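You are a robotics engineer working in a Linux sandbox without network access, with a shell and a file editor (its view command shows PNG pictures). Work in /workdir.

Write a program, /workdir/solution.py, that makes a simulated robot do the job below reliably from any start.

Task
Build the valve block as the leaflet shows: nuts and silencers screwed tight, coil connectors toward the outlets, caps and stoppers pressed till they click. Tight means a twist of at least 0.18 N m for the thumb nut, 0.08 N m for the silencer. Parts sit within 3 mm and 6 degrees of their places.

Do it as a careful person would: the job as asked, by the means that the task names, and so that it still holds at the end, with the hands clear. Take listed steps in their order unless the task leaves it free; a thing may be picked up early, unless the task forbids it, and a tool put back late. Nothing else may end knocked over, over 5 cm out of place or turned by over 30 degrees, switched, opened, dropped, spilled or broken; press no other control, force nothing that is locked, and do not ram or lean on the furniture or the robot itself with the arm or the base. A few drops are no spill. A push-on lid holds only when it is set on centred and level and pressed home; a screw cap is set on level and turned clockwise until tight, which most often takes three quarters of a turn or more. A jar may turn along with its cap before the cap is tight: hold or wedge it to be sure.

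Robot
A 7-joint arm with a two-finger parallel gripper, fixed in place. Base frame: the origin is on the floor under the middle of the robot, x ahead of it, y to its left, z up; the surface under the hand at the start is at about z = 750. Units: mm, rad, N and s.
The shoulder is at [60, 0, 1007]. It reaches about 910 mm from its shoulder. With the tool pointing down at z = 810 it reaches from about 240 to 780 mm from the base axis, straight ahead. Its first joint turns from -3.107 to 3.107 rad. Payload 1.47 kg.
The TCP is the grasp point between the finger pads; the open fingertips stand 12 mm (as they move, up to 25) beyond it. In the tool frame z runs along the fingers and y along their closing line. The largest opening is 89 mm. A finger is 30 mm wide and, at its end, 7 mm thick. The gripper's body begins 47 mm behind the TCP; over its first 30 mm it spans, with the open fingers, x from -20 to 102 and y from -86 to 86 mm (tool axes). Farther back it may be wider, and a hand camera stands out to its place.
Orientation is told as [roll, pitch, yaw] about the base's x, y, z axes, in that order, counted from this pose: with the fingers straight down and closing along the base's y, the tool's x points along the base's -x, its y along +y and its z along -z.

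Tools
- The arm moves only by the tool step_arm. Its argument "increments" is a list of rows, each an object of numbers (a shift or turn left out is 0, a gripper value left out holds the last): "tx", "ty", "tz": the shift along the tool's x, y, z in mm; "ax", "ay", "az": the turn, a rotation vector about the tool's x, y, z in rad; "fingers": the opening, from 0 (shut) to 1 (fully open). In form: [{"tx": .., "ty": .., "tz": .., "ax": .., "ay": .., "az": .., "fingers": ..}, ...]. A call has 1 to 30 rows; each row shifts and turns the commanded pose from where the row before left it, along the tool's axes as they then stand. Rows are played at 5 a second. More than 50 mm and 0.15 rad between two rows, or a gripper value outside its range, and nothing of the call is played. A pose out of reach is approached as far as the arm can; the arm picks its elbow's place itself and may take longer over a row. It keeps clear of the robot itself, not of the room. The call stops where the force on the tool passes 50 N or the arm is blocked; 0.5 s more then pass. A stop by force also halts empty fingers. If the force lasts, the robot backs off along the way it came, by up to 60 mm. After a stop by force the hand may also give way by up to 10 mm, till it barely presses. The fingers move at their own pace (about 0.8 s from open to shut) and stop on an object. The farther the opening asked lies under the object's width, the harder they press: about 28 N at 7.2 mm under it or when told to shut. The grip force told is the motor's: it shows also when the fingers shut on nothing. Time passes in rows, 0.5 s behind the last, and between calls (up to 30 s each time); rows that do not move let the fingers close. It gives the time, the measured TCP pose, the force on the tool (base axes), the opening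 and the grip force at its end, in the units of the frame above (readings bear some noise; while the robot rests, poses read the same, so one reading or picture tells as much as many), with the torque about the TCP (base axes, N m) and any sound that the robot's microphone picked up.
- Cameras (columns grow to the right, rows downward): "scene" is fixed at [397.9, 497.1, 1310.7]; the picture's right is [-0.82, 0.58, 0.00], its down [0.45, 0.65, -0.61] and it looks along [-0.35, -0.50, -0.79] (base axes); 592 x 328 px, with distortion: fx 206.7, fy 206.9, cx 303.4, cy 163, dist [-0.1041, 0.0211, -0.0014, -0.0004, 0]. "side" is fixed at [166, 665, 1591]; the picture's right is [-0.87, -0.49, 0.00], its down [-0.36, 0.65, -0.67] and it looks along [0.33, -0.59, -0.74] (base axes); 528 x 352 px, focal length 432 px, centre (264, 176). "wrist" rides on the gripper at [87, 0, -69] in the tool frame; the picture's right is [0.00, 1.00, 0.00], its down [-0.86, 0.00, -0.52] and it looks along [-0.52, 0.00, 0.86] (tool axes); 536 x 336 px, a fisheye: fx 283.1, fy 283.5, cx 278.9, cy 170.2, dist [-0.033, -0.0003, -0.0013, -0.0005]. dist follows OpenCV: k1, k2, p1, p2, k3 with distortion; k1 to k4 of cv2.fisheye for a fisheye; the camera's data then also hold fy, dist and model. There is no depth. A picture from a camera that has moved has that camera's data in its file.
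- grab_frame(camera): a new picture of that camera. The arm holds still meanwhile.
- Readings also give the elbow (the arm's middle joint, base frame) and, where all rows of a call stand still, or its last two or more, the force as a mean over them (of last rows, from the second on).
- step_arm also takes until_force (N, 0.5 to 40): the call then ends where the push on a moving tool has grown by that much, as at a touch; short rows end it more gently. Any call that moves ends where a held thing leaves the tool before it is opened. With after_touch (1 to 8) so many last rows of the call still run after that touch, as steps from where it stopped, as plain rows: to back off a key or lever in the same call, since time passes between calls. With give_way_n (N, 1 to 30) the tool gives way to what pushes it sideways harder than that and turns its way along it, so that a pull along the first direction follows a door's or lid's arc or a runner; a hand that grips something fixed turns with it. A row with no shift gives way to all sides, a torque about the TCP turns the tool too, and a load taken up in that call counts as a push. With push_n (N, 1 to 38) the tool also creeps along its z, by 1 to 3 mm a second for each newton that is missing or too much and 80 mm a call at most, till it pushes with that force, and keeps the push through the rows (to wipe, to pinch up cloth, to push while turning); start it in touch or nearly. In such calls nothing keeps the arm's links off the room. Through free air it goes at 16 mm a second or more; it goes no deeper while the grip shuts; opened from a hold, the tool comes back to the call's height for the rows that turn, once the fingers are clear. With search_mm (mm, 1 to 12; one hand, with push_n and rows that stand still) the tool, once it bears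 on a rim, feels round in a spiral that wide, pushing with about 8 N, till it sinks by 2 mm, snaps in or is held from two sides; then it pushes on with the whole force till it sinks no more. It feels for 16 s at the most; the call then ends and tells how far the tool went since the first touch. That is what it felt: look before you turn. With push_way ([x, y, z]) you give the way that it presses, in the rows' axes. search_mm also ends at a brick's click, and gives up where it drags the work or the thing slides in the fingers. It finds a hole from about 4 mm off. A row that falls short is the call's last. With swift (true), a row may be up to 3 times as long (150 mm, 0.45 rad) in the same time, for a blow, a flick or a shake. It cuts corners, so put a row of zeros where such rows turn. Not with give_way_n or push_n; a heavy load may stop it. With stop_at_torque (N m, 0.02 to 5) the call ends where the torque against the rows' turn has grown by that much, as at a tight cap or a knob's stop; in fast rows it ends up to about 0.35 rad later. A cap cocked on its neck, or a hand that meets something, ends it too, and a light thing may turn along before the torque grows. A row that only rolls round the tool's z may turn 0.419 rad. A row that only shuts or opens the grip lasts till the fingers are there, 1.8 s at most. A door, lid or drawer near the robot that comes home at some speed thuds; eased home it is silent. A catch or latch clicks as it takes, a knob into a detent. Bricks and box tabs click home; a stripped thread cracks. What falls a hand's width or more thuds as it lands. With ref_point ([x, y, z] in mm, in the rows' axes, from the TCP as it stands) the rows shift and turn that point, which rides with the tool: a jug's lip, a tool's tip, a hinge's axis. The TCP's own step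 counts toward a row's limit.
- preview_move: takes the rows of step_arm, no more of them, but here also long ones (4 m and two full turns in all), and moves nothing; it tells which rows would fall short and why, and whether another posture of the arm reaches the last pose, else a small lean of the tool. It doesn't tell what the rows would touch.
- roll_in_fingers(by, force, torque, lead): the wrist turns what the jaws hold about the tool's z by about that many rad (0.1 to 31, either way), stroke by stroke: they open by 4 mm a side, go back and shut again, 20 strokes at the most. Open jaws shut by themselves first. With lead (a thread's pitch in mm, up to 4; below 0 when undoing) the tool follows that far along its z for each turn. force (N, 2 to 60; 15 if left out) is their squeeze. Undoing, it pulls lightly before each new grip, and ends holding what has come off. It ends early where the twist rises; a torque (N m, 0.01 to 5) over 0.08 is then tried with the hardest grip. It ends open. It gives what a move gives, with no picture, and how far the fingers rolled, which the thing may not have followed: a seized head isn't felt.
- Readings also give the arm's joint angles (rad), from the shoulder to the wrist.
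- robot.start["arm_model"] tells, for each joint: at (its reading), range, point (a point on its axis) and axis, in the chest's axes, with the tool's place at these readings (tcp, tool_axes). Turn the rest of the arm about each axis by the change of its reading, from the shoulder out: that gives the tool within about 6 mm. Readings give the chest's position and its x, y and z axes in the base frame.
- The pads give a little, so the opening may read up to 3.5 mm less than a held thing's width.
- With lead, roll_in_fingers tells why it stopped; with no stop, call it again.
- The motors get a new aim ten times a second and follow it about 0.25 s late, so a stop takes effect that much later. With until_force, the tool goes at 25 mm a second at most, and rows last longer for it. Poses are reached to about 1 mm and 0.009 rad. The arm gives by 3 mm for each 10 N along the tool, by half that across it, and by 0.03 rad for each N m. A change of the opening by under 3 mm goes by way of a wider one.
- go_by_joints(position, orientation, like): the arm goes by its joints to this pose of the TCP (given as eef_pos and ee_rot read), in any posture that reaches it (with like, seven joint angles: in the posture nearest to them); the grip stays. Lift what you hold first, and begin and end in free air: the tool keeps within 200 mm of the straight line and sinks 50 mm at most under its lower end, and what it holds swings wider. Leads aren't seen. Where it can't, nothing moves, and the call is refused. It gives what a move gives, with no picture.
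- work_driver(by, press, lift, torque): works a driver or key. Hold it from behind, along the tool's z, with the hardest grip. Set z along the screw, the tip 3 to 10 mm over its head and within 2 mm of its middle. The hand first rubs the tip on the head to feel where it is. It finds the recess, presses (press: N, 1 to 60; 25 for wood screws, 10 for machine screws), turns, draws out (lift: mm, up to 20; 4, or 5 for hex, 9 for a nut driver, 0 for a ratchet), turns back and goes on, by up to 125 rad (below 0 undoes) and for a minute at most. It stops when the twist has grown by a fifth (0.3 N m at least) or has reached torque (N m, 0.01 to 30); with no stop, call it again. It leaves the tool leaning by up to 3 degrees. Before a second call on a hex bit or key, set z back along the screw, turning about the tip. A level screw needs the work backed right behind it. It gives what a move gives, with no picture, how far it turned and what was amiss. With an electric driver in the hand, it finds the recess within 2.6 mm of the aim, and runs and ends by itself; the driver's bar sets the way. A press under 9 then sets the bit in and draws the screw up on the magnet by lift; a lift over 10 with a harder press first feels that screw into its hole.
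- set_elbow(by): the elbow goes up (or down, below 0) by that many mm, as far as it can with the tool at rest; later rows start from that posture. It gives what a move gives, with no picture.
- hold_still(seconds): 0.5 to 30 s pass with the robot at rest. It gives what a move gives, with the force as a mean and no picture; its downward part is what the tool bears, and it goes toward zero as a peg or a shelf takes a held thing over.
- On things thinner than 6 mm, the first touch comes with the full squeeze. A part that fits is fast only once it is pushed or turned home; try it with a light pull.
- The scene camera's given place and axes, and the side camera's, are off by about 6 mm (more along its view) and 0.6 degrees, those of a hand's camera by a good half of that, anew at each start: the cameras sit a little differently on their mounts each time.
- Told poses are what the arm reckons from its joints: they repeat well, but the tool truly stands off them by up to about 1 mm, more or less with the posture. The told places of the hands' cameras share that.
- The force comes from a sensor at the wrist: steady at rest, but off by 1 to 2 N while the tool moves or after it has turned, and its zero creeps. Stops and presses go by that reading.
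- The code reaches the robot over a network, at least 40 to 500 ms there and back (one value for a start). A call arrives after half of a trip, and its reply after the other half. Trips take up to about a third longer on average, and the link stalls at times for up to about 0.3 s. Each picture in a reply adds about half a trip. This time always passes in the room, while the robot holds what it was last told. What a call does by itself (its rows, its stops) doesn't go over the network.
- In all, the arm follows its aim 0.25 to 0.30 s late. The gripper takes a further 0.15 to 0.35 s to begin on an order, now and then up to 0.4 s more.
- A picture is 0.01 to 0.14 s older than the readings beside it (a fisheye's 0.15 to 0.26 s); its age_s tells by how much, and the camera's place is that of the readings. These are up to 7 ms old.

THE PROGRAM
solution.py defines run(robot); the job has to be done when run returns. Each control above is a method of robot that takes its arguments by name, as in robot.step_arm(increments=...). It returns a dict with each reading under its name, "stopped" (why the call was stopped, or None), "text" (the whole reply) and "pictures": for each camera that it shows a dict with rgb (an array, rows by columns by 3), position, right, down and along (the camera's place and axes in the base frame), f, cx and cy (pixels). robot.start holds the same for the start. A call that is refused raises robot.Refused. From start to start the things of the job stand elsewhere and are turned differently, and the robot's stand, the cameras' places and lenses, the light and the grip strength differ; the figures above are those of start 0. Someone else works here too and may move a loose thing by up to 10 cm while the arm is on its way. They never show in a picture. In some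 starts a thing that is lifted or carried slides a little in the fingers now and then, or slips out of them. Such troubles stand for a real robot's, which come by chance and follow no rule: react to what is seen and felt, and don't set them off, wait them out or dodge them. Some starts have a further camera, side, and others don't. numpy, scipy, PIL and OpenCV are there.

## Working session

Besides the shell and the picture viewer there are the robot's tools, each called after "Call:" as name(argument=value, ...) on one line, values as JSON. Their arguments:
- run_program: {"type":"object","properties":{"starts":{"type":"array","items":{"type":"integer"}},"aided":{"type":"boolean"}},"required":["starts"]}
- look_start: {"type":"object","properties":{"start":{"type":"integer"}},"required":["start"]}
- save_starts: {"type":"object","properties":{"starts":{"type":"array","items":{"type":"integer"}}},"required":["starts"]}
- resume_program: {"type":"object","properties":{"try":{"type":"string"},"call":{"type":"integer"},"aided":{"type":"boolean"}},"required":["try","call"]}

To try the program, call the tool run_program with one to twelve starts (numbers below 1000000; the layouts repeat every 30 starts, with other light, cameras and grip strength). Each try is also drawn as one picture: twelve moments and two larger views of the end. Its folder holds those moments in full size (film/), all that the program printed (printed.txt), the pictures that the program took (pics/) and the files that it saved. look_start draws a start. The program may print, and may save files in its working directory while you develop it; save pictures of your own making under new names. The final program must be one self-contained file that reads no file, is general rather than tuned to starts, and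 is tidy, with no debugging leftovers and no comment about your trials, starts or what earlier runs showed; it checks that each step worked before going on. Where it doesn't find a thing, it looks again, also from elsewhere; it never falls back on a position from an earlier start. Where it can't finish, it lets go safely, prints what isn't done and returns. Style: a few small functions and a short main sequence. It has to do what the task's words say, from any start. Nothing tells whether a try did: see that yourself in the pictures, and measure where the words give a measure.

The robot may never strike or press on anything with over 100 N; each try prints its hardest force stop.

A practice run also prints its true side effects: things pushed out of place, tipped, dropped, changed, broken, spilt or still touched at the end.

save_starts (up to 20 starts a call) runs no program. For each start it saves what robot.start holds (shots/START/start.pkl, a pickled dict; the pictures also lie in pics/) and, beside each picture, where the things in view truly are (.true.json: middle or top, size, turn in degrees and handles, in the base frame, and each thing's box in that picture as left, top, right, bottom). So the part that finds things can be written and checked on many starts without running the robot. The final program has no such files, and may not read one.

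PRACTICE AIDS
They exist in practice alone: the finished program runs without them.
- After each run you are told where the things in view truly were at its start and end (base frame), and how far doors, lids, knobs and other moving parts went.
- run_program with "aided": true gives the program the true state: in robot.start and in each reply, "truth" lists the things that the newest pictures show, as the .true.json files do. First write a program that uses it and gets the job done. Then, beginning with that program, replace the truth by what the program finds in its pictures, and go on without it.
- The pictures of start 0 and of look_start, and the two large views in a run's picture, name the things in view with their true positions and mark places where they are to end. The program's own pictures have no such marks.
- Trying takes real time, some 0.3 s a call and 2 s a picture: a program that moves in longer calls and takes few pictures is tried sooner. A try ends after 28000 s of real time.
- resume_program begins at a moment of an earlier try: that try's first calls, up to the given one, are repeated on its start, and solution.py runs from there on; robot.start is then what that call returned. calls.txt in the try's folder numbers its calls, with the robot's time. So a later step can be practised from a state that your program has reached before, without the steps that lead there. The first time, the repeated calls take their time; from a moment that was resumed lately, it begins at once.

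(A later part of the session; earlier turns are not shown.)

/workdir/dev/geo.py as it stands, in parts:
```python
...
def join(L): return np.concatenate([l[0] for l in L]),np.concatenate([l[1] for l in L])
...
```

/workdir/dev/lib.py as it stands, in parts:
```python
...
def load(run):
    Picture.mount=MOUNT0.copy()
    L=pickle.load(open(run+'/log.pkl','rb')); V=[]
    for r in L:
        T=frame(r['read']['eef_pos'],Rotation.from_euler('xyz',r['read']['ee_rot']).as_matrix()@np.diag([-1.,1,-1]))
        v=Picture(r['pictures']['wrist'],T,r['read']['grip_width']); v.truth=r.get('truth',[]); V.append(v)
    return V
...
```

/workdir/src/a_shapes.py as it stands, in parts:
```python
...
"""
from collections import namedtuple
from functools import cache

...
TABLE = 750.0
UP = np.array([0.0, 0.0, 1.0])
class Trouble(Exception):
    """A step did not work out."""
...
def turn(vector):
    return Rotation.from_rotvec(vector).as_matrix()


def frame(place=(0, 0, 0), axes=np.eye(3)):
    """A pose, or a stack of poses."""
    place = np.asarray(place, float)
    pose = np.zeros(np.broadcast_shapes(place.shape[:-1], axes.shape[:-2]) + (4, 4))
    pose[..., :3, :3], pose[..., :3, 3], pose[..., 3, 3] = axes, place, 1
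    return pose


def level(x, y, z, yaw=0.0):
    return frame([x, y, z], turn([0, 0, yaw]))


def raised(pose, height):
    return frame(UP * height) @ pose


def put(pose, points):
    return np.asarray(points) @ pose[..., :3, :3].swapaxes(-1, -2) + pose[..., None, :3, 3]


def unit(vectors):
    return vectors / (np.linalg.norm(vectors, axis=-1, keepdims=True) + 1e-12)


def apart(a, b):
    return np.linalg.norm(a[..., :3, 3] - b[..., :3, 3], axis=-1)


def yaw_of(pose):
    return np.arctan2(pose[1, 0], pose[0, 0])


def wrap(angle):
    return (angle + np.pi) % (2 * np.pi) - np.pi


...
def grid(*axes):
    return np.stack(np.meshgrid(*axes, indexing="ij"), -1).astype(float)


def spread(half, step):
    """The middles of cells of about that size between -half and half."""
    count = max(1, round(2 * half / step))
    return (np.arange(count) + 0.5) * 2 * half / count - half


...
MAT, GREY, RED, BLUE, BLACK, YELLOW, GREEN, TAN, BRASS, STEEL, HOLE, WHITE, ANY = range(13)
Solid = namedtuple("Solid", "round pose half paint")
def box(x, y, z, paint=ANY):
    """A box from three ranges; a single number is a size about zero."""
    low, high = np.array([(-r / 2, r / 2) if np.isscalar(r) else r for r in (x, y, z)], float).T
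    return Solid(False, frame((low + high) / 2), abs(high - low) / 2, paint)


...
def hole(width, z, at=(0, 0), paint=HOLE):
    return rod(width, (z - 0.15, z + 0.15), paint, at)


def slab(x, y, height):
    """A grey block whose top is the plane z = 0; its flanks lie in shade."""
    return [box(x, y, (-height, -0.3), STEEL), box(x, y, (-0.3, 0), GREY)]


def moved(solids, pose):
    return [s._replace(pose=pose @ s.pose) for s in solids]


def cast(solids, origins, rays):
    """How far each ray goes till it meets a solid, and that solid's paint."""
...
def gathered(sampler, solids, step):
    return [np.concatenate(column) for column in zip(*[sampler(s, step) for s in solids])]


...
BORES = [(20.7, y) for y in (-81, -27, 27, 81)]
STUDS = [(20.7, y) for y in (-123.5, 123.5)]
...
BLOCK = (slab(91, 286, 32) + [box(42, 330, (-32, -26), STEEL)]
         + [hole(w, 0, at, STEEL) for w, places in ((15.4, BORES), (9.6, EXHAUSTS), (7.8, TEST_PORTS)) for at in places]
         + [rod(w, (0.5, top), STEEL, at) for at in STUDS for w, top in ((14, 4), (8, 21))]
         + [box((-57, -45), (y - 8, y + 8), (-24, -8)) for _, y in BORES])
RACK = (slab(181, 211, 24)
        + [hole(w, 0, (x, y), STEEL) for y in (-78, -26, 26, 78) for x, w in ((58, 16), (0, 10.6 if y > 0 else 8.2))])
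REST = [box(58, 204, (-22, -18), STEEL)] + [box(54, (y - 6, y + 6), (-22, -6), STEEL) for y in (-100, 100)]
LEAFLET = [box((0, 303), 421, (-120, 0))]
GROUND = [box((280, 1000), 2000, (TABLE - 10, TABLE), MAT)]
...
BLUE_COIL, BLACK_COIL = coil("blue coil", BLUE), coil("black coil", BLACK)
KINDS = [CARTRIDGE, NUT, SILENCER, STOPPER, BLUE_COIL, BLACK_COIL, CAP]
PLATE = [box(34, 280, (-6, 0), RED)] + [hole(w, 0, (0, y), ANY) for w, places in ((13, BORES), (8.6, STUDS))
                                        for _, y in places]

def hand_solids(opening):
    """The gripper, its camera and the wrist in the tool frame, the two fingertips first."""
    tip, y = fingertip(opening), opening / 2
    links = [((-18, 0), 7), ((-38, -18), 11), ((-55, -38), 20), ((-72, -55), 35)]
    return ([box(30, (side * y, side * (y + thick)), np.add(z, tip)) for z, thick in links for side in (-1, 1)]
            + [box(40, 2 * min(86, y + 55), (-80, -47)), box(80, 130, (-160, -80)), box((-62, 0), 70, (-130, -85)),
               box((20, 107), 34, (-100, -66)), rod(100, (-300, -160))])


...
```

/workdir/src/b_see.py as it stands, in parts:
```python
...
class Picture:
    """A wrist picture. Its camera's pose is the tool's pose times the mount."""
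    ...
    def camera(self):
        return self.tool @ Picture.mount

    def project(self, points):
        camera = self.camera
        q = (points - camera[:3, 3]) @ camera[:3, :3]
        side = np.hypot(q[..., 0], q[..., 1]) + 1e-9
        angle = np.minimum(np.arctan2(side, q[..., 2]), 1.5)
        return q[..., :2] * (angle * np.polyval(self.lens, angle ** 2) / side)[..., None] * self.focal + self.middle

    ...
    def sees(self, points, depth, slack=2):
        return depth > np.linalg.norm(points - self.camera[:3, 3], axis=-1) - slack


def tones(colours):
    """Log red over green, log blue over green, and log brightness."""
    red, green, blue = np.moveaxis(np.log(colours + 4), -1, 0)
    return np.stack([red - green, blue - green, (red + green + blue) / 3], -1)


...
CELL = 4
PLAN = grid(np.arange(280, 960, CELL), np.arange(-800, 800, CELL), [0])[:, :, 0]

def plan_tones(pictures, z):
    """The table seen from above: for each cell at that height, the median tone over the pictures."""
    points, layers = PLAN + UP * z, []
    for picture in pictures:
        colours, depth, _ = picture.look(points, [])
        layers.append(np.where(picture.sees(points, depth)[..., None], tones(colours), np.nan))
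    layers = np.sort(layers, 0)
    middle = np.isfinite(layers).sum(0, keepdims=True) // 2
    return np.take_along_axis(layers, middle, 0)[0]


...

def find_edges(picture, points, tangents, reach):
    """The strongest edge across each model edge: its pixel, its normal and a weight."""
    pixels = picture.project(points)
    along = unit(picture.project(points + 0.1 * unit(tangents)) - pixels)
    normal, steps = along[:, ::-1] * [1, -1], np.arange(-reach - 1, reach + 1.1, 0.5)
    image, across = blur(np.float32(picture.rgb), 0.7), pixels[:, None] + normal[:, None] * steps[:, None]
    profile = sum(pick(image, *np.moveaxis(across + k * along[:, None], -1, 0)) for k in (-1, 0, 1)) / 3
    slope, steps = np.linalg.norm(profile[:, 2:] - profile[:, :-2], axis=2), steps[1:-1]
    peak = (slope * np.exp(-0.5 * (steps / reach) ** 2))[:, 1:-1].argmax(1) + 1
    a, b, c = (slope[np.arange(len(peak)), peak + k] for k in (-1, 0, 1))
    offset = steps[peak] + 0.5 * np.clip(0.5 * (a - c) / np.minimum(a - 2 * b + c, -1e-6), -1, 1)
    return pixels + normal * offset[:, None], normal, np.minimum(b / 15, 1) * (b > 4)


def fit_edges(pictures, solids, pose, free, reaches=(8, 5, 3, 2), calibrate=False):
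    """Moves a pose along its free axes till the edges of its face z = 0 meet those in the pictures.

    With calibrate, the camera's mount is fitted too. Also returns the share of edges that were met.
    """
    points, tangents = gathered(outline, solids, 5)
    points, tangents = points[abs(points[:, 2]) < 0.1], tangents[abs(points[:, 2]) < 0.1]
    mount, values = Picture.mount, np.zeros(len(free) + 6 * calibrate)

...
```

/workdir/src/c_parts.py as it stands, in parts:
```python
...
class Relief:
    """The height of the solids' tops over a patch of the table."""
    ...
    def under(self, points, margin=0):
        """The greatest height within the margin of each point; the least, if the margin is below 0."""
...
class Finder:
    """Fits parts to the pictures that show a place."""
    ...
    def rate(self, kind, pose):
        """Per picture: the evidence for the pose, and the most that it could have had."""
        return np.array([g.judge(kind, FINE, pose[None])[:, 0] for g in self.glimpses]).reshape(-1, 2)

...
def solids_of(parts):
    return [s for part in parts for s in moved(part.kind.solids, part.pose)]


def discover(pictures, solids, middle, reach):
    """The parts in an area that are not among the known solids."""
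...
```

View /workdir/tmp/a.png

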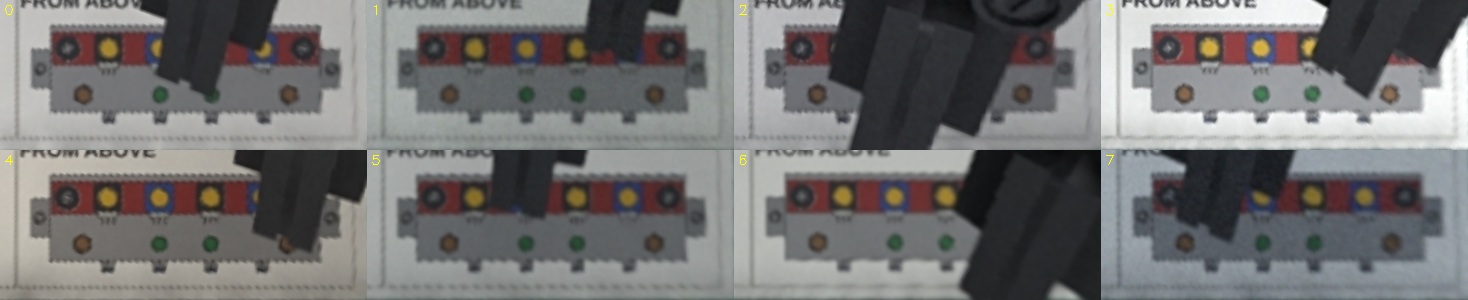

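```bash
cd /workdir; python3 - <<'E'
s=open('src/b_see.py').read()
i=s.index('def plan_tones'); j=s.index('def find_edges')
s=s[:i]+'''def redness(pictures, z):
    """The table seen from above: how much redder than the mat each cell at that height is."""
    points, layers = PLAN + UP * z, []
    for picture in pictures:
        colours, depth, _ = picture.look(points, [])
        layers.append(np.where(picture.sees(points, depth), tones(colours)[..., 0], np.nan))
    layers = np.sort(layers, 0)
    median = np.take_along_axis(layers, np.isfinite(layers).sum(0, keepdims=True) // 2, 0)[0]
    return median - np.nanpercentile(median[(PLAN[..., 0] < 800) & (abs(PLAN[..., 1]) < 450)], 25)


def find_rectangle(mask, sizes, z, yaws=np.arange(-0.48, 0.5, 0.04)):
    """The pose and size at which a rectangle stands out best in a plan mask, and by how much."""
    def match(size, yaw):
        span = CELL * np.arange(-(max(size) // 2 + 50) // CELL, (max(size) // 2 + 50) // CELL + 1)
        span = span[abs(span) <= span[-1]]
        beyond = (abs(grid(span, span) @ turn([0, 0, yaw])[:2, :2]) - np.array(size) / 2).max(-1)
        inner, rim = beyond < 0, abs(beyond - 10) < 10
        contrast = cv2.filter2D(np.float32(mask), -1, np.float32(inner / inner.sum() - rim / rim.sum()))
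        x, y, _ = PLAN.reshape(-1, 3)[contrast.argmax()]
        return level(x, y, z, yaw), size, contrast.max()

    yaw = yaw_of(max((match(sizes[0], yaw) for yaw in yaws), key=lambda m: m[2])[0])
    return max((match(size, yaw) for size in sizes), key=lambda m: m[2])


'''+s[j:]
i=s.index('def fit_edges')
s=s[:i]+'''SHIFT, FLAT, ANY_POSE, STRETCH = [0, 1], [0, 1, 5], [0, 1, 2, 3, 4, 5], [0, 1, 5, 6, 7]


def fit_edges(pictures, solids, pose, free, reaches=(12, 8, 5, 3, 2), calibrate=False):
    """Moves a pose till the edges of its face z = 0 meet those in the pictures; tells the share that do.

    free picks out of three shifts, three turns and two stretches. calibrate fits the camera's mount too.
    """
    points, tangents = gathered(outline, [s for s in solids if s.half[2] < 0.5], 5)
    mount, values = Picture.mount, np.zeros(len(free) + 6 * calibrate)

    def shifted(values):
        step = np.zeros(10)
        step[free] = values[:len(free)]
        if calibrate:
            Picture.mount = mount @ frame(values[-6:-3], turn(values[-3:] / 200))
        return pose @ frame(step[:3], turn(step[3:6] / 200)) @ np.diag(1 + step[6:] / 200)

    def misses(values, found):
        placed = put(shifted(values), points)
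        return np.concatenate([((p.project(placed[seen]) - pixels) * normal).sum(1) * weight
                               for p, seen, pixels, normal, weight in found] + [0.03 * values])

    for reach in reaches:
        now = shifted(values)
        placed, along = put(now, points), tangents @ now[:3, :3].T
        shown = [(p, p.sees(placed, p.look(placed[None], [])[1][0])) for p in pictures]
        found = [(p, seen, *find_edges(p, placed[seen], along[seen], reach)) for p, seen in shown if seen.any()]
        values = least_squares(misses, values, args=(found,), loss="cauchy", f_scale=reach / 4, ftol=1e-4).x
    weights = np.concatenate([f[-1] for f in found] + [0 * values])
    return shifted(values), np.mean(abs(misses(values, found)) < weights)


def is_grey(red):
    return (red > 0.17) & (red < 0.8)


def find_block(pictures):
    """The block's pose; the camera's mount and its tone of grey are measured on it."""
    pose, _, _ = find_rectangle(is_grey(redness(pictures, TABLE + 30)), [(91, 286)], TABLE + 32)
    pose, _ = fit_edges(pictures, BLOCK, pose, FLAT, (12, 8, 5))
    pose, met = fit_edges(pictures, BLOCK, pose, FLAT, (8, 5, 3, 2), calibrate=True)
    log('block', pose[:3, 3], yaw_of(pose), met)  #DEV
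    if met < 0.7:
        raise Trouble("the block was not found")
    top = put(pose, grid(spread(35, 10), spread(130, 10), [0])[:, :, 0])
    looks = [picture.look(top, moved(BLOCK, pose)) for picture in pictures]
    Picture.grey = np.median(np.concatenate([tones(c)[(paint == GREY) & (d > 0)] for c, d, paint in looks]), 0)
    return pose


def find_slab(pictures, mask, width, height):
    """The rack or the tray, as solids; their lengths vary."""
    sizes = [(width + dx, 210 + dy) for dx in (0, -20, 20) for dy in (0, -20, 20, 40)]
    pose, size, _ = find_rectangle(mask, sizes, TABLE + height)
    pose, met = fit_edges(pictures, slab(*size, height), pose, STRETCH, (16, 12, 8, 5, 3, 2))
    stretch = np.linalg.norm(pose[:3, :2], axis=0)
    log('slab', pose[:3, 3], round(yaw_of(pose), 3), size, size * stretch, round(met, 2))  #DEV
    if met < 0.6:
        raise Trouble("the rack or the tray was not found")
    return level(*pose[:3, 3], yaw_of(pose)), slab(*size * stretch, height)


def find_leaflet(pictures, mask):
    """The pose of the middle of the leaflet's lower edge; x runs up its slope."""
    pose, _, _ = find_rectangle(mask, [(40, 421)], TABLE + 4)
    pose, met = fit_edges(pictures, LEAFLET, pose @ frame([-20, 0, 0], turn([0, -1.07, 0])), ANY_POSE)
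    log('leaflet', pose[:3, 3], Rotation.from_matrix(pose[:3, :3]).as_euler('xyz'), round(met, 2))  #DEV
    if met < 0.6:
        raise Trouble("the leaflet was not found")
    return pose


def find_plate(pictures):
    """The pose of the plate's upper face, wherever it lies."""
    finds = [find_rectangle(redness(pictures, z) > 0.8, [(34, 280)], z, spread(np.pi / 2, 0.06))
             for z in TABLE + np.array([8, 22, 45, 85])]
    pose, met = fit_edges(pictures, PLATE, max(finds, key=lambda find: find[2])[0], ANY_POSE)
    if pose[2, 2] > np.cos(0.05):
        pose, met = fit_edges(pictures, PLATE, level(*pose[:3, 3], yaw_of(pose)), [2] + FLAT, (3, 2))
    log('plate', pose[:3, 3], Rotation.from_matrix(pose[:3, :3]).as_euler('xyz'), round(met, 2))  #DEV
    if met < 0.6:
        raise Trouble("the plate was not found")
    return pose


def drawn_coils(leaflet):
    """Where the leaflet's view from above shows the coil of each bore."""
    return put(leaflet, [[61.2, 0.57 * y - 101.5, 0] for _, y in BORES])


def read_coils(pictures, leaflet):
    """The kind of coil that the leaflet shows on each bore."""
    patch = grid(spread(9, 1), spread(9, 1), [0])[:, :, 0] @ leaflet[:3, :3].T
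    points, readings = drawn_coils(leaflet)[:, None, None] + patch, []
    for picture in pictures:
        colours, depth, _ = picture.look(points.reshape(-1, len(patch), 3), [])
        hue = (tones(colours) - Picture.grey)[..., 1].reshape(len(BORES), -1)
        shown = picture.sees(points, depth.reshape(points.shape[:-1])).all((1, 2)) & (hue.min(1) < -0.5)
        readings.append(np.where(shown, np.percentile(hue, 85, axis=1), np.nan))
    blue = np.ma.median(np.ma.masked_invalid(readings), 0).filled(np.nan)
    log('coil reading', blue)  #DEV
    low, high = np.sort(blue)[1:3]
    if np.isnan(blue).any() or high - low < 0.15:
        raise Trouble("the leaflet could not be read")
    return [BLUE_COIL if b > low else BLACK_COIL for b in blue]
'''
open('src/b_see.py','w').write(s)
s=open('src/a_shapes.py').read()
s=s.replace('''def slab(x, y, height):
    """A grey block whose top is the plane z = 0; its flanks lie in shade."""
    return [box(x, y, (-height, -0.3), STEEL), box(x, y, (-0.3, 0), GREY)]''','''def slab(x, y, height, top=GREY, flanks=STEEL):
    """A block whose top is the plane z = 0."""
    return [box(x, y, (-height, -0.3), flanks), box(x, y, (-0.3, 0), top)]''')
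s=s.replace("LEAFLET = [box((0, 303), 421, (-120, 0))]","LEAFLET = moved(slab(303, 421, 120, ANY, ANY), frame([151.5, 0, 0]))")
s=s.replace('''RACK = (slab(181, 211, 24)
        + [hole(w, 0, (x, y), STEEL) for y in (-78, -26, 26, 78) for x, w in ((58, 16), (0, 10.6 if y > 0 else 8.2))])''','''RACK_HOLES = [hole(w, 0, (x, y), STEEL) for y in (-78, -26, 26, 78) for x, w in ((58, 16), (0, 10))]''')
i=s.index("PLATE = ["); j=s.index("def hand_solids")
s=s[:i]+'''PLATE = slab(34, 280, 6, RED, RED) + [hole(13, 0, (0, y), ANY) for _, y in BORES]
PLATE += [hole(8.6, 0, (0, y), ANY) for _, y in STUDS]


'''+s[j:]
open('src/a_shapes.py','w').write(s)
s=open('src/b_see.py').read()
s=s.replace('''        span = CELL * np.arange(-(max(size) // 2 + 50) // CELL, (max(size) // 2 + 50) // CELL + 1)
        span = span[abs(span) <= span[-1]]
''','''        cells = int(np.hypot(*size) / 2 + 20) // CELL
        span = CELL * np.arange(-cells, cells + 1)
''').replace("SHIFT, FLAT, ANY_POSE, STRETCH = [0, 1], ","FLAT, ANY_POSE, STRETCH = ")
open('src/b_see.py','w').write(s)
E
cat > src/d_arm.py <<'E'


# ---------------------------------------------------------------- the arm

DOWN = np.diag([-1.0, 1.0, -1.0])
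SHOULDER = np.array([60.0, 0.0, 1007.0])
FULL_OPENING = 88.8


def hand_axes(yaw, pitch=0.0):
    """Tool axes; a pitch above 0 lifts the camera's side."""
    return turn([0, 0, yaw]) @ turn([0, pitch, 0]) @ DOWN


def bearing(places):
    return np.arctan2(places[..., 1], places[..., 0] - SHOULDER[0])


def wrist(poses):
    return poses[..., :3, 3] - 247 * poses[..., :3, 2]


def twist(poses):
    """The tool's turn about the vertical, apart from its lean."""
    axes = poses[..., :3, :3] @ DOWN
    return np.arctan2(axes[..., 1, 0] - axes[..., 0, 1], axes[..., 0, 0] + axes[..., 1, 1])


def winding(poses):
    """About the angle that the last joint takes."""
    return wrap(bearing(wrist(poses)) - twist(poses) - np.pi)


def stretch(poses):
    """The span of upper arm and forearm that a pose needs; they are 649 mm long together."""
    way = SHOULDER - wrist(poses)
    along = (way * poses[..., :3, 2]).sum(-1)
    return np.hypot(along, np.sqrt((way * way).sum(-1) - along ** 2) - 76)


def strain(poses):
    """What it costs to use a pose: nothing in the middle of the arm's range, infinity beyond it."""
    span, wound, radius = stretch(poses), abs(winding(poses)), np.linalg.norm((wrist(poses) - SHOULDER)[..., :2], axis=-1)
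    cost = 0.4 * np.maximum(span - 615, 0) + 12 * np.maximum(wound - 2.4, 0) + 0.1 * np.maximum(330 - radius, 0)
    return np.where((span < 644) & (wound < 2.97) & (radius > 240) & (poses[..., 2, 2] < -0.4), cost, np.inf)


def effort(start, poses):
    """About how many rows the way to each pose takes."""
    turned = bearing(wrist(poses)) - winding(poses) - bearing(wrist(start)) + winding(start)
    leaned = np.linalg.norm(poses[..., :3, 2] - start[:3, 2], axis=-1)
    return np.maximum(apart(start, poses) / 45, np.hypot(turned, leaned) / 0.14)


@cache
def hand_points(opening):
    """Points on the fingers, and on the rest of the hand, in the tool frame."""
    solids = hand_solids(opening)
    return tuple(np.float32(np.concatenate([gathered(outline, some, edge)[0], gathered(skin, some, face)[0]]))
                 for some, edge, face in ((solids[:4], 5, 12), (solids[4:], 14, 16)))


def room(poses, points, relief, margin):
    """How high the lowest of the points stands over the relief, for each pose."""
    placed = put(np.float32(poses), points)
    return (placed[..., 2] - relief.under(placed, margin)).min(-1)


class Arm:
    """The robot, with the pose that it was last told to take (aim) and the one that it reads (pose)."""

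    def __init__(self, robot):
        self.robot = robot
        self.note(robot.start)
        self.aim = self.pose

    def note(self, reading):
        self.reading, self.opening = reading, reading["grip_width"]
        self.pose = frame(reading["eef_pos"], Rotation.from_euler("xyz", reading["ee_rot"]).as_matrix() @ DOWN)
        trace(self, reading)  #DEV

    def rows(self, path):
        steps = np.linalg.inv([self.aim, *path[:-1]]) @ np.array(path)
        values = np.c_[steps[:, :3, 3], Rotation.from_matrix(steps[:, :3, :3]).as_rotvec()]
        return [dict(zip(("tx", "ty", "tz", "ax", "ay", "az"), row)) for row in values.tolist()]

    def follow(self, poses, stride=48, opening=None, **options):
        """Plays straight lines through the poses; tells whether it came to their end."""
        path = [self.aim]
        for pose in poses:
            start = path[-1]
            spin = Rotation.from_matrix(pose[:3, :3] @ start[:3, :3].T).as_rotvec()
            count = int(max(apart(start, pose) / stride, np.linalg.norm(spin) / 0.147)) + 1
            shares = np.arange(1, count + 1)[:, None] / count
            path += list(frame(start[:3, 3] + shares * (pose - start)[:3, 3], turn(shares * spin) @ start[:3, :3]))
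        rows = self.rows(path[1:])
        if opening is not None:
            rows[0]["fingers"] = opening / FULL_OPENING
        for first in range(0, len(rows), 30):
            self.note(self.robot.step_arm(increments=rows[first:first + 30], **options))
            done = not self.reading["stopped"] and not any(key.startswith("out of reach") for key in self.reading)
            if not done:
                break
        spin = Rotation.from_matrix(path[-1][:3, :3] @ self.pose[:3, :3].T).magnitude()
        self.aim = path[-1] if done and apart(path[-1], self.pose) < 2 and spin < 0.015 else self.pose
        return done

    def settle(self, goal):
        """Goes to a pose close by and corrects what it falls short by."""
        self.follow([goal, goal])
        for _ in range(2):
            error = goal @ np.linalg.inv(self.pose)
            if apart(goal, self.pose) > 0.7 or Rotation.from_matrix(error[:3, :3]).magnitude() > 0.008:
                self.follow([error @ self.aim] * 2)

    def grip(self, opening):
        self.note(self.robot.step_arm(increments=[{"fingers": float(opening / FULL_OPENING)}]))

    def picture(self):
        shot = self.robot.grab_frame(camera="wrist")
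        keep(self, shot)  #DEV
        return Picture(shot["pictures"]["wrist"], self.pose, self.opening)

    def route(self, start, goal, wound, relief, body):
        """Poses from start to goal that keep the body's points above the relief and the wrist in its range."""
        ends = np.array([start, goal])
        windings = np.array([wound + wrap(winding(start) - wound), winding(goal)])
        yaws = bearing(wrist(ends)) - windings - np.pi
        leans = Rotation.from_matrix(ends[:, :3, :3] @ DOWN @ turn(np.outer(-yaws, UP))).as_rotvec()
        count = int(max(apart(start, goal) / 40, np.hypot(yaws[1] - yaws[0], np.linalg.norm(leans[1] - leans[0])) / 0.135))
        shares = np.linspace([1, 0], [0, 1], count + 2)
        poses = frame(shares @ ends[:, :3, 3], turn(shares @ leans) @ turn(np.outer(shares @ yaws, UP)) @ DOWN)
        lowest = put(poses, body)[..., 2].min(-1)
        clear = np.minimum(room(poses, body, relief, 20) - 12, lowest - TABLE - (75 if apart(start, goal) > 100 else 0))
        needed, index = poses[:, 2, 3] + np.maximum(-clear, 0), np.arange(len(poses))
        poses[:, 2, 3] = (needed - 20 * np.maximum(abs(index[:, None] - index) - 1, 0)).max(1)
        return [poses[0]] * bool(clear[0] < 0) + list(poses) + [poses[-1], goal, goal]

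    def in_reach(self, path):
        return "every row is in reach" in self.robot.preview_move(increments=self.rows(path[::-(len(path) // 30 + 1)][::-1]))

    def travel(self, goal, solids, load=(), opening=None, then=()):
        """Goes to a pose over everything, if it and the poses that are to follow are in reach."""
        relief = Relief(solids, (550, 0), (550, 900), 5)
        body = np.concatenate([*hand_points(round(max(self.opening, opening or 0))), np.reshape(load, (-1, 3))])
        wound = self.reading["joint angles"][6]
        for attempt in range(3):
            path = self.route(self.aim, goal, wound, relief, body)
            if attempt == 1:
                hub = frame([520, 0.4 * (goal[1, 3] + self.aim[1, 3]), 950], hand_axes(np.pi))
                turned = [frame(hub[:3, 3], turn([0, 0, bearing(hub[:3, 3]) - bearing(wrist(end))]) @ end[:3, :3])
                          for end in (self.aim, goal)]
                path = self.route(self.aim, turned[0], wound, relief, body)
                path += self.route(*turned, winding(turned[0]), relief, body)
                path += self.route(turned[1], goal, winding(turned[1]), relief, body)
            if self.in_reach(path + list(then)):
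                rise = raised(self.aim, path[0][2, 3] - self.aim[2, 3])
                if apart(rise, self.aim) > 5 and opening is not None:
                    self.follow([rise])
                if not self.follow(path, opening=opening):
                    raise Trouble("the arm was held up on its way")
                return
            log('not in reach', attempt, goal[:3, 3], stretch(goal), winding(goal))  #DEV
        raise Trouble("a pose is out of reach")

    def go_home(self):
        """Goes by its joints to a high pose with the elbow up and the wrist in the middle of its range."""
        home = frame([580, 0, 1080], hand_axes(np.pi, 0.3))
        angles = Rotation.from_matrix(home[:3, :3] @ DOWN).as_euler("xyz")
        self.note(self.robot.go_by_joints(position=home[:3, 3].tolist(), orientation=angles.tolist(),
                                          like=[0, 0.2, 0, 1.6, 0, 1.2, 0]))
        self.aim = self.pose
        self.follow([home, home])


def viewpoint(place, yaw, pitch, distance, aside=0.0):
    """The tool's pose that shows a place above the fingers; drawn back toward the robot if that is too far."""
    axes = hand_axes(yaw, pitch)
    pose = frame(place - axes @ (Picture.mount[:3, 3] + [-0.41 * distance, aside, 0.91 * distance]), axes)
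    while stretch(pose) > 625:
        pose[:2, 3] -= 10 * unit(pose[:2, 3] - SHOULDER[:2])
    return pose
E
cat > src/e_scene.py <<'E'


# ---------------------------------------------------------------- what stands where

class Scene:
    """What is known of the table, kept up to date through the arm's camera."""

    def __init__(self, arm):
        self.arm, self.fixed, self.loose, self.fitted = arm, list(GROUND), [], []
        self.block = self.plate = self.coils = None

    def solids(self, but=None):
        plate = [] if self.plate is None else moved(PLATE, self.plate)
        return self.fixed + plate + solids_of(p for p in self.loose + self.fitted if p is not but)

    def tour(self, middle, shift=0.0):
        """Pictures of the whole table: two of the block, a far row and a near row."""
        row, pictures = np.array([-370, -125, 125, 370]) + shift, []
        stops = [(0, -20, -4.7, 0.15, 260)] + [(125 - abs(shift), y, -np.pi, 0.4, 265) for y in row]
        stops += [(0, 20, -1.57, 0.15, 260)] + [(-20 - abs(shift), y, -0.5, 0.15, 290) for y in row[::-1]]
        for x, y, yaw, pitch, distance in stops:
            place = np.array([middle[0] + x, middle[1] + y, TABLE + 20])
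            with suppress(Trouble):
                self.arm.travel(viewpoint(place, bearing(place) + yaw, pitch, distance), self.solids(), opening=0)
                pictures.append(self.arm.picture())
        return pictures

    def survey(self, shift):
        """Finds the fixtures, the plate and the parts, and reads the leaflet."""
        self.fixed = list(GROUND)
        self.arm.grip(0)
        self.arm.go_home()
        pictures = [self.arm.picture()]
        rough = find_rectangle(is_grey(redness(pictures, TABLE + 32)), [(91, 286)], TABLE + 32)[0]
        pictures += self.tour(rough[:3, 3], shift)
        self.block = find_block(pictures)
        ahead, aside, _ = np.moveaxis(put(np.linalg.inv(self.block), PLAN), -1, 0)
        grey = is_grey(redness(pictures, TABLE + 20)) & (ahead < 260) & (abs(aside) < 500)
        rack, rack_solids = find_slab(pictures, grey & (aside > 150), 180, 24)
        tray, tray_solids = find_slab(pictures, grey & (aside < -150), 200, 16)
        leaflet = find_leaflet(pictures, (redness(pictures, TABLE + 4) > 0.17) & (ahead > 150) & (abs(aside) < 380))
        self.plate = find_plate(pictures)
        self.fixed += (moved(BLOCK, self.block) + moved(rack_solids + RACK_HOLES, rack) + moved(tray_solids, tray)
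                       + moved(LEAFLET, leaflet) + moved(REST, self.plate))
        self.update(pictures, self.block[:3, 3] + [25, 0, 0], (270, 560))
        panel = drawn_coils(leaflet).mean(0) + 10 * leaflet[:3, 2]
        self.coils = read_coils(self.look(panel, 1) + pictures, leaflet)

    def look(self, place, count, earlier=(), but=None):
        """New pictures of a place, from clear and differing directions, after the earlier ones."""
        poses = np.array([viewpoint(place, bearing(place) + yaw, pitch, distance, aside)
                          for yaw in spread(np.pi, 0.5) for pitch in (-0.15, 0.1, 0.4)
                          for distance in (185, 215, 260) for aside in (-75, 0, 75)])
        eyes, pictures = (poses @ Picture.mount)[:, :3, 3], list(earlier)
        ball = place + 8 * np.r_[np.eye(3), -np.eye(3)[:2]]
        rays = ball - eyes[:, None]
        blocked = (cast(self.solids(but), eyes[:, None], unit(rays))[0] < np.linalg.norm(rays, axis=-1) - 5).mean(1)
        seen = np.array([place - eye for eye in eyes])[:, None] @ (poses @ Picture.mount)[:, :3, :3]
        body = np.concatenate(hand_points(round(self.arm.opening)))
        cost = strain(poses) + 60 * blocked + 0.12 * np.linalg.norm(place - eyes, axis=1)
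        cost += 200 * np.maximum(abs(seen[:, 0, 1] / seen[:, 0, 2] + 0.15) - 0.2, 0)
        cost[room(poses, body, Relief(self.solids(), place, 450, 5), 20) < 12] = np.inf
        for _ in range(count + 4):
            alike = sum(np.maximum(1 - np.linalg.norm(unit(eyes - place) - unit(p.camera[:3, 3] - place), axis=1) / 0.7, 0)
                        for p in pictures)
            choice = np.argmin(cost + effort(self.arm.aim, poses) + 60 * alike)
            if len(pictures) == len(earlier) + count or cost[choice] == np.inf:
                break
            cost[choice] = np.inf
            with suppress(Trouble):
                self.arm.travel(poses[choice], self.solids())
                pictures.append(self.arm.picture())
        return pictures

    def update(self, pictures, middle, reach):
        """Drops the loose parts in an area that the pictures no longer show, and adds those that are new."""
        for part in list(self.loose):
            if (abs(part.pose[:2, 3] - middle[:2]) < reach).all():
                score, most = Finder(pictures, part.pose[:3, 3], self.solids(part), 45).rate(part.kind, part.pose).sum(0)
                if score < 0.25 * most - 60:
                    log('gone', part.kind.name, part.pose[:3, 3], score, most)  #DEV
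                    self.forget(part)
        self.loose += discover(pictures, self.solids(), middle, reach)

    def forget(self, part):
        self.loose = [other for other in self.loose if other is not part]
E
cat > dev/hooks.py <<'E'
import pickle, time, os
np.set_printoptions(precision=2, suppress=True, linewidth=200, legacy='1.25')
LOG = open('log.txt', 'w', buffering=1)
PICS = open('pics.pkl', 'wb')
STATE = {'clock': 0, 'n': 0, 'truth': None}
SKIP={'stopped','text','clock','eef_pos','ee_rot','ft_force','ft_torque','grip_width','grip_force','joint angles','elbow',"joints allow a turn about the tool's z of",'chest position','chest axes','truth','pictures','arm_model'}
def log(*a): print(f"[{STATE['clock']:.0f}]", *[round(float(x), 3) if isinstance(x, (float, np.floating)) else x for x in a], file=LOG)
def trace(arm, r):
    STATE['clock'] = r['clock']
    print('   .', r['eef_pos'], r['ee_rot'], 'F', r['ft_force'], 'Tz', r['ft_torque'][2], 'w', r['grip_width'], r['grip_force'], 'J', np.round(r['joint angles'], 1), (r['stopped'] or '')[:50], {k: v for k, v in r.items() if k not in SKIP and not k.startswith(('stopped in', 'mean'))} or '', file=LOG)
def keep(arm, shot):
    STATE['truth'] = shot.get('truth'); STATE['n'] += 1
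    pickle.dump(dict(pictures=shot['pictures'], truth=shot.get('truth', []), read={k: arm.reading[k] for k in ('eef_pos', 'ee_rot', 'grip_width', 'clock')}, mount=Picture.mount, grey=Picture.grey), PICS); PICS.flush()
    print('   . picture', STATE['n'] - 1, file=LOG)
def truly(place):
    if not STATE['truth']: return ''
    t = min(STATE['truth'], key=lambda t: np.linalg.norm(np.array(t['centre']) - place))
    return f"TRUE {t['name'][-9:]} {t['centre']} y{t['yaw']} t{t['tilt']}" if np.linalg.norm(np.array(t['centre']) - place) < 30 else 'TRUE none'
def dump(scene, name):
    pickle.dump(dict(fixed=[tuple(s) for s in scene.fixed], block=scene.block, plate=scene.plate, coils=[k.name for k in scene.coils or []], mount=Picture.mount, grey=Picture.grey,
        loose=[(p.kind.name, *p[1:]) for p in scene.loose], fitted=[(p.kind.name, *p[1:]) for p in scene.fitted]), open(name + '.pkl', 'wb'))
def restore(scene, f):
    d = pickle.load(open(f, 'rb')); K = {k.name: k for k in KINDS}
    scene.fixed = [Solid(*s) for s in d['fixed']]; scene.block = d['block']; scene.plate = d['plate']; scene.coils = [K[n] for n in d['coils']]
    Picture.mount, Picture.grey = d['mount'], d['grey']
    scene.loose = [Part(K[p[0]], *p[1:]) for p in d['loose']]; scene.fitted = [Part(K[p[0]], *p[1:]) for p in d['fitted']]
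E
cat > dev/build.py <<'E'
import sys,glob
final=len(sys.argv)>1 and sys.argv[1]=='final'
files=sorted(glob.glob('/workdir/src/[a-z]_*.py'))
s=''.join(open(f).read() for f in files)
if final: s=''.join(l for l in s.splitlines(True) if '#DEV' not in l)
else:
    s=s.replace('from collections import namedtuple','import os\nos.environ["OPENBLAS_NUM_THREADS"]="1"\nfrom collections import namedtuple',1)
    s+='\n\n'+open('/workdir/dev/hooks.py').read()
    if len(sys.argv)>1: s+='\n'+open(sys.argv[1]).read()
compile(s,'solution.py','exec'); open('/workdir/solution.py','w').write(s); print(len(s.splitlines()),'lines')
E
sed -i 's/^from functools import cache/from contextlib import suppress\nfrom functools import cache/' src/a_shapes.py
cat > dev/m_survey.py <<'E'
def run(robot):
    arm=Arm(robot); scene=Scene(arm)
    try: scene.survey(0)
    except Trouble as e: print('TROUBLE',e)
    dump(scene,'s0'); log([sum(p.kind is k for p in scene.loose) for k in KINDS],time.process_time())
    for p in [p for p in scene.loose if p.stance!=0][:4]:
        log('LOOK',p.kind.name,p.pose[:3,3]); scene.look(p.pose[:3,3],4,but=p)
    import resource; log('cpu',time.process_time(),resource.getrusage(0).ru_maxrss//1024)
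E
python3 dev/build.py dev/m_survey.py
```

```text
1067 lines
```

Call:
run_program(starts=[72], aided=true)

```text
start 72: the program ran to its end; ended at 85 s after 61 calls; force stops 0; side effects: none; picture: runs/013_start72/film.png
truly, at the start (base frame, mm): valve cartridge middle [454.0, 56.0, 784.0], turned -91.0 degrees; solenoid coil middle [555.0, -285.0, 781.0], turned -146.0 degrees; valve cartridge middle [762.0, 136.0, 784.0], turned -180.0 degrees; solenoid coil middle [668.0, -500.0, 765.0], turned 24.0 degrees; valve cartridge middle [428.0, 349.0, 784.0], turned 24.0 degrees; solenoid coil middle [734.0, -225.0, 767.0], turned 26.0 degrees; valve cartridge middle [836.0, 194.0, 784.0], turned 103.0 degrees; solenoid coil middle [558.0, -357.0, 781.0], turned 39.0 degrees; retaining plate middle [710.0, -50.0, 769.0], turned -90.0 degrees; coil cap middle [784.0, -204.0, 757.0], turned 169.0 degrees; coil cap middle [521.0, -189.0, 757.0], turned -160.0 degrees; coil cap middle [632.0, -205.0, 757.0], turned 70.0 degrees; thumb nut middle [572.0, 285.0, 782.0], turned -90.0 degrees; silencer middle [661.0, 45.0, 759.0], turned 89.0 degrees; test port stopper middle [750.0, 264.0, 767.0], turned -39.0 degrees; thumb nut middle [649.0, 287.0, 782.0], turned -118.0 degrees
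truly, at the end (base frame, mm): valve cartridge middle [454.0, 56.0, 784.0], turned -91.0 degrees; solenoid coil middle [555.0, -285.0, 781.0], turned -146.0 degrees; valve cartridge middle [762.0, 136.0, 784.0], turned -180.0 degrees; solenoid coil middle [668.0, -500.0, 765.0], turned 24.0 degrees; valve cartridge middle [428.0, 349.0, 784.0], turned 24.0 degrees; solenoid coil middle [734.0, -225.0, 767.0], turned 26.0 degrees; valve cartridge middle [836.0, 194.0, 784.0], turned 103.0 degrees; solenoid coil middle [558.0, -357.0, 781.0], turned 39.0 degrees; retaining plate middle [710.0, -50.0, 769.0], turned -90.0 degrees; coil cap middle [654.0, -51.0, 757.0], turned 142.0 degrees; coil cap middle [784.0, -204.0, 757.0], turned 169.0 degrees; coil cap middle [521.0, -189.0, 757.0], turned -160.0 degrees; coil cap middle [632.0, -205.0, 757.0], turned 70.0 degrees; thumb nut middle [572.0, 285.0, 782.0], turned -90.0 degrees; silencer middle [661.0, 45.0, 759.0], turned 89.0 degrees; test port stopper middle [750.0, 264.0, 767.0], turned -39.0 degrees
```

```bash
cd /workdir; grep -v -E "^   \.|seed" runs/013_start72/log.txt | cut -c1-200
```

```text
[40] block [595.04 -50.03 782.  ] -0.003 0.936
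[40] slab [630.52 249.5  774.  ] -0.001 (200, 230) [180.89 210.49] 0.97
[40] slab [ 639.15 -350.44  766.  ] -0.001 (200, 210) [201.11 209.73] 0.9
[40] leaflet [827.22 -88.18 753.31] [-0.   -1.07 -0.05] 0.96
[40] plate [710.22 -50.62 772.33] [ 0.  0. -0.] 0.96
[55] coil reading [ 0.3  -0.1   0.27 -0.09]
[55] [4, 2, 2, 2, 2, 2, 4] 13.156
[55] LOOK silencer [661.82  44.6  759.2 ]
[67] LOOK black coil [ 732.09 -221.06  766.3 ]
[84] cpu 13.635 204
```

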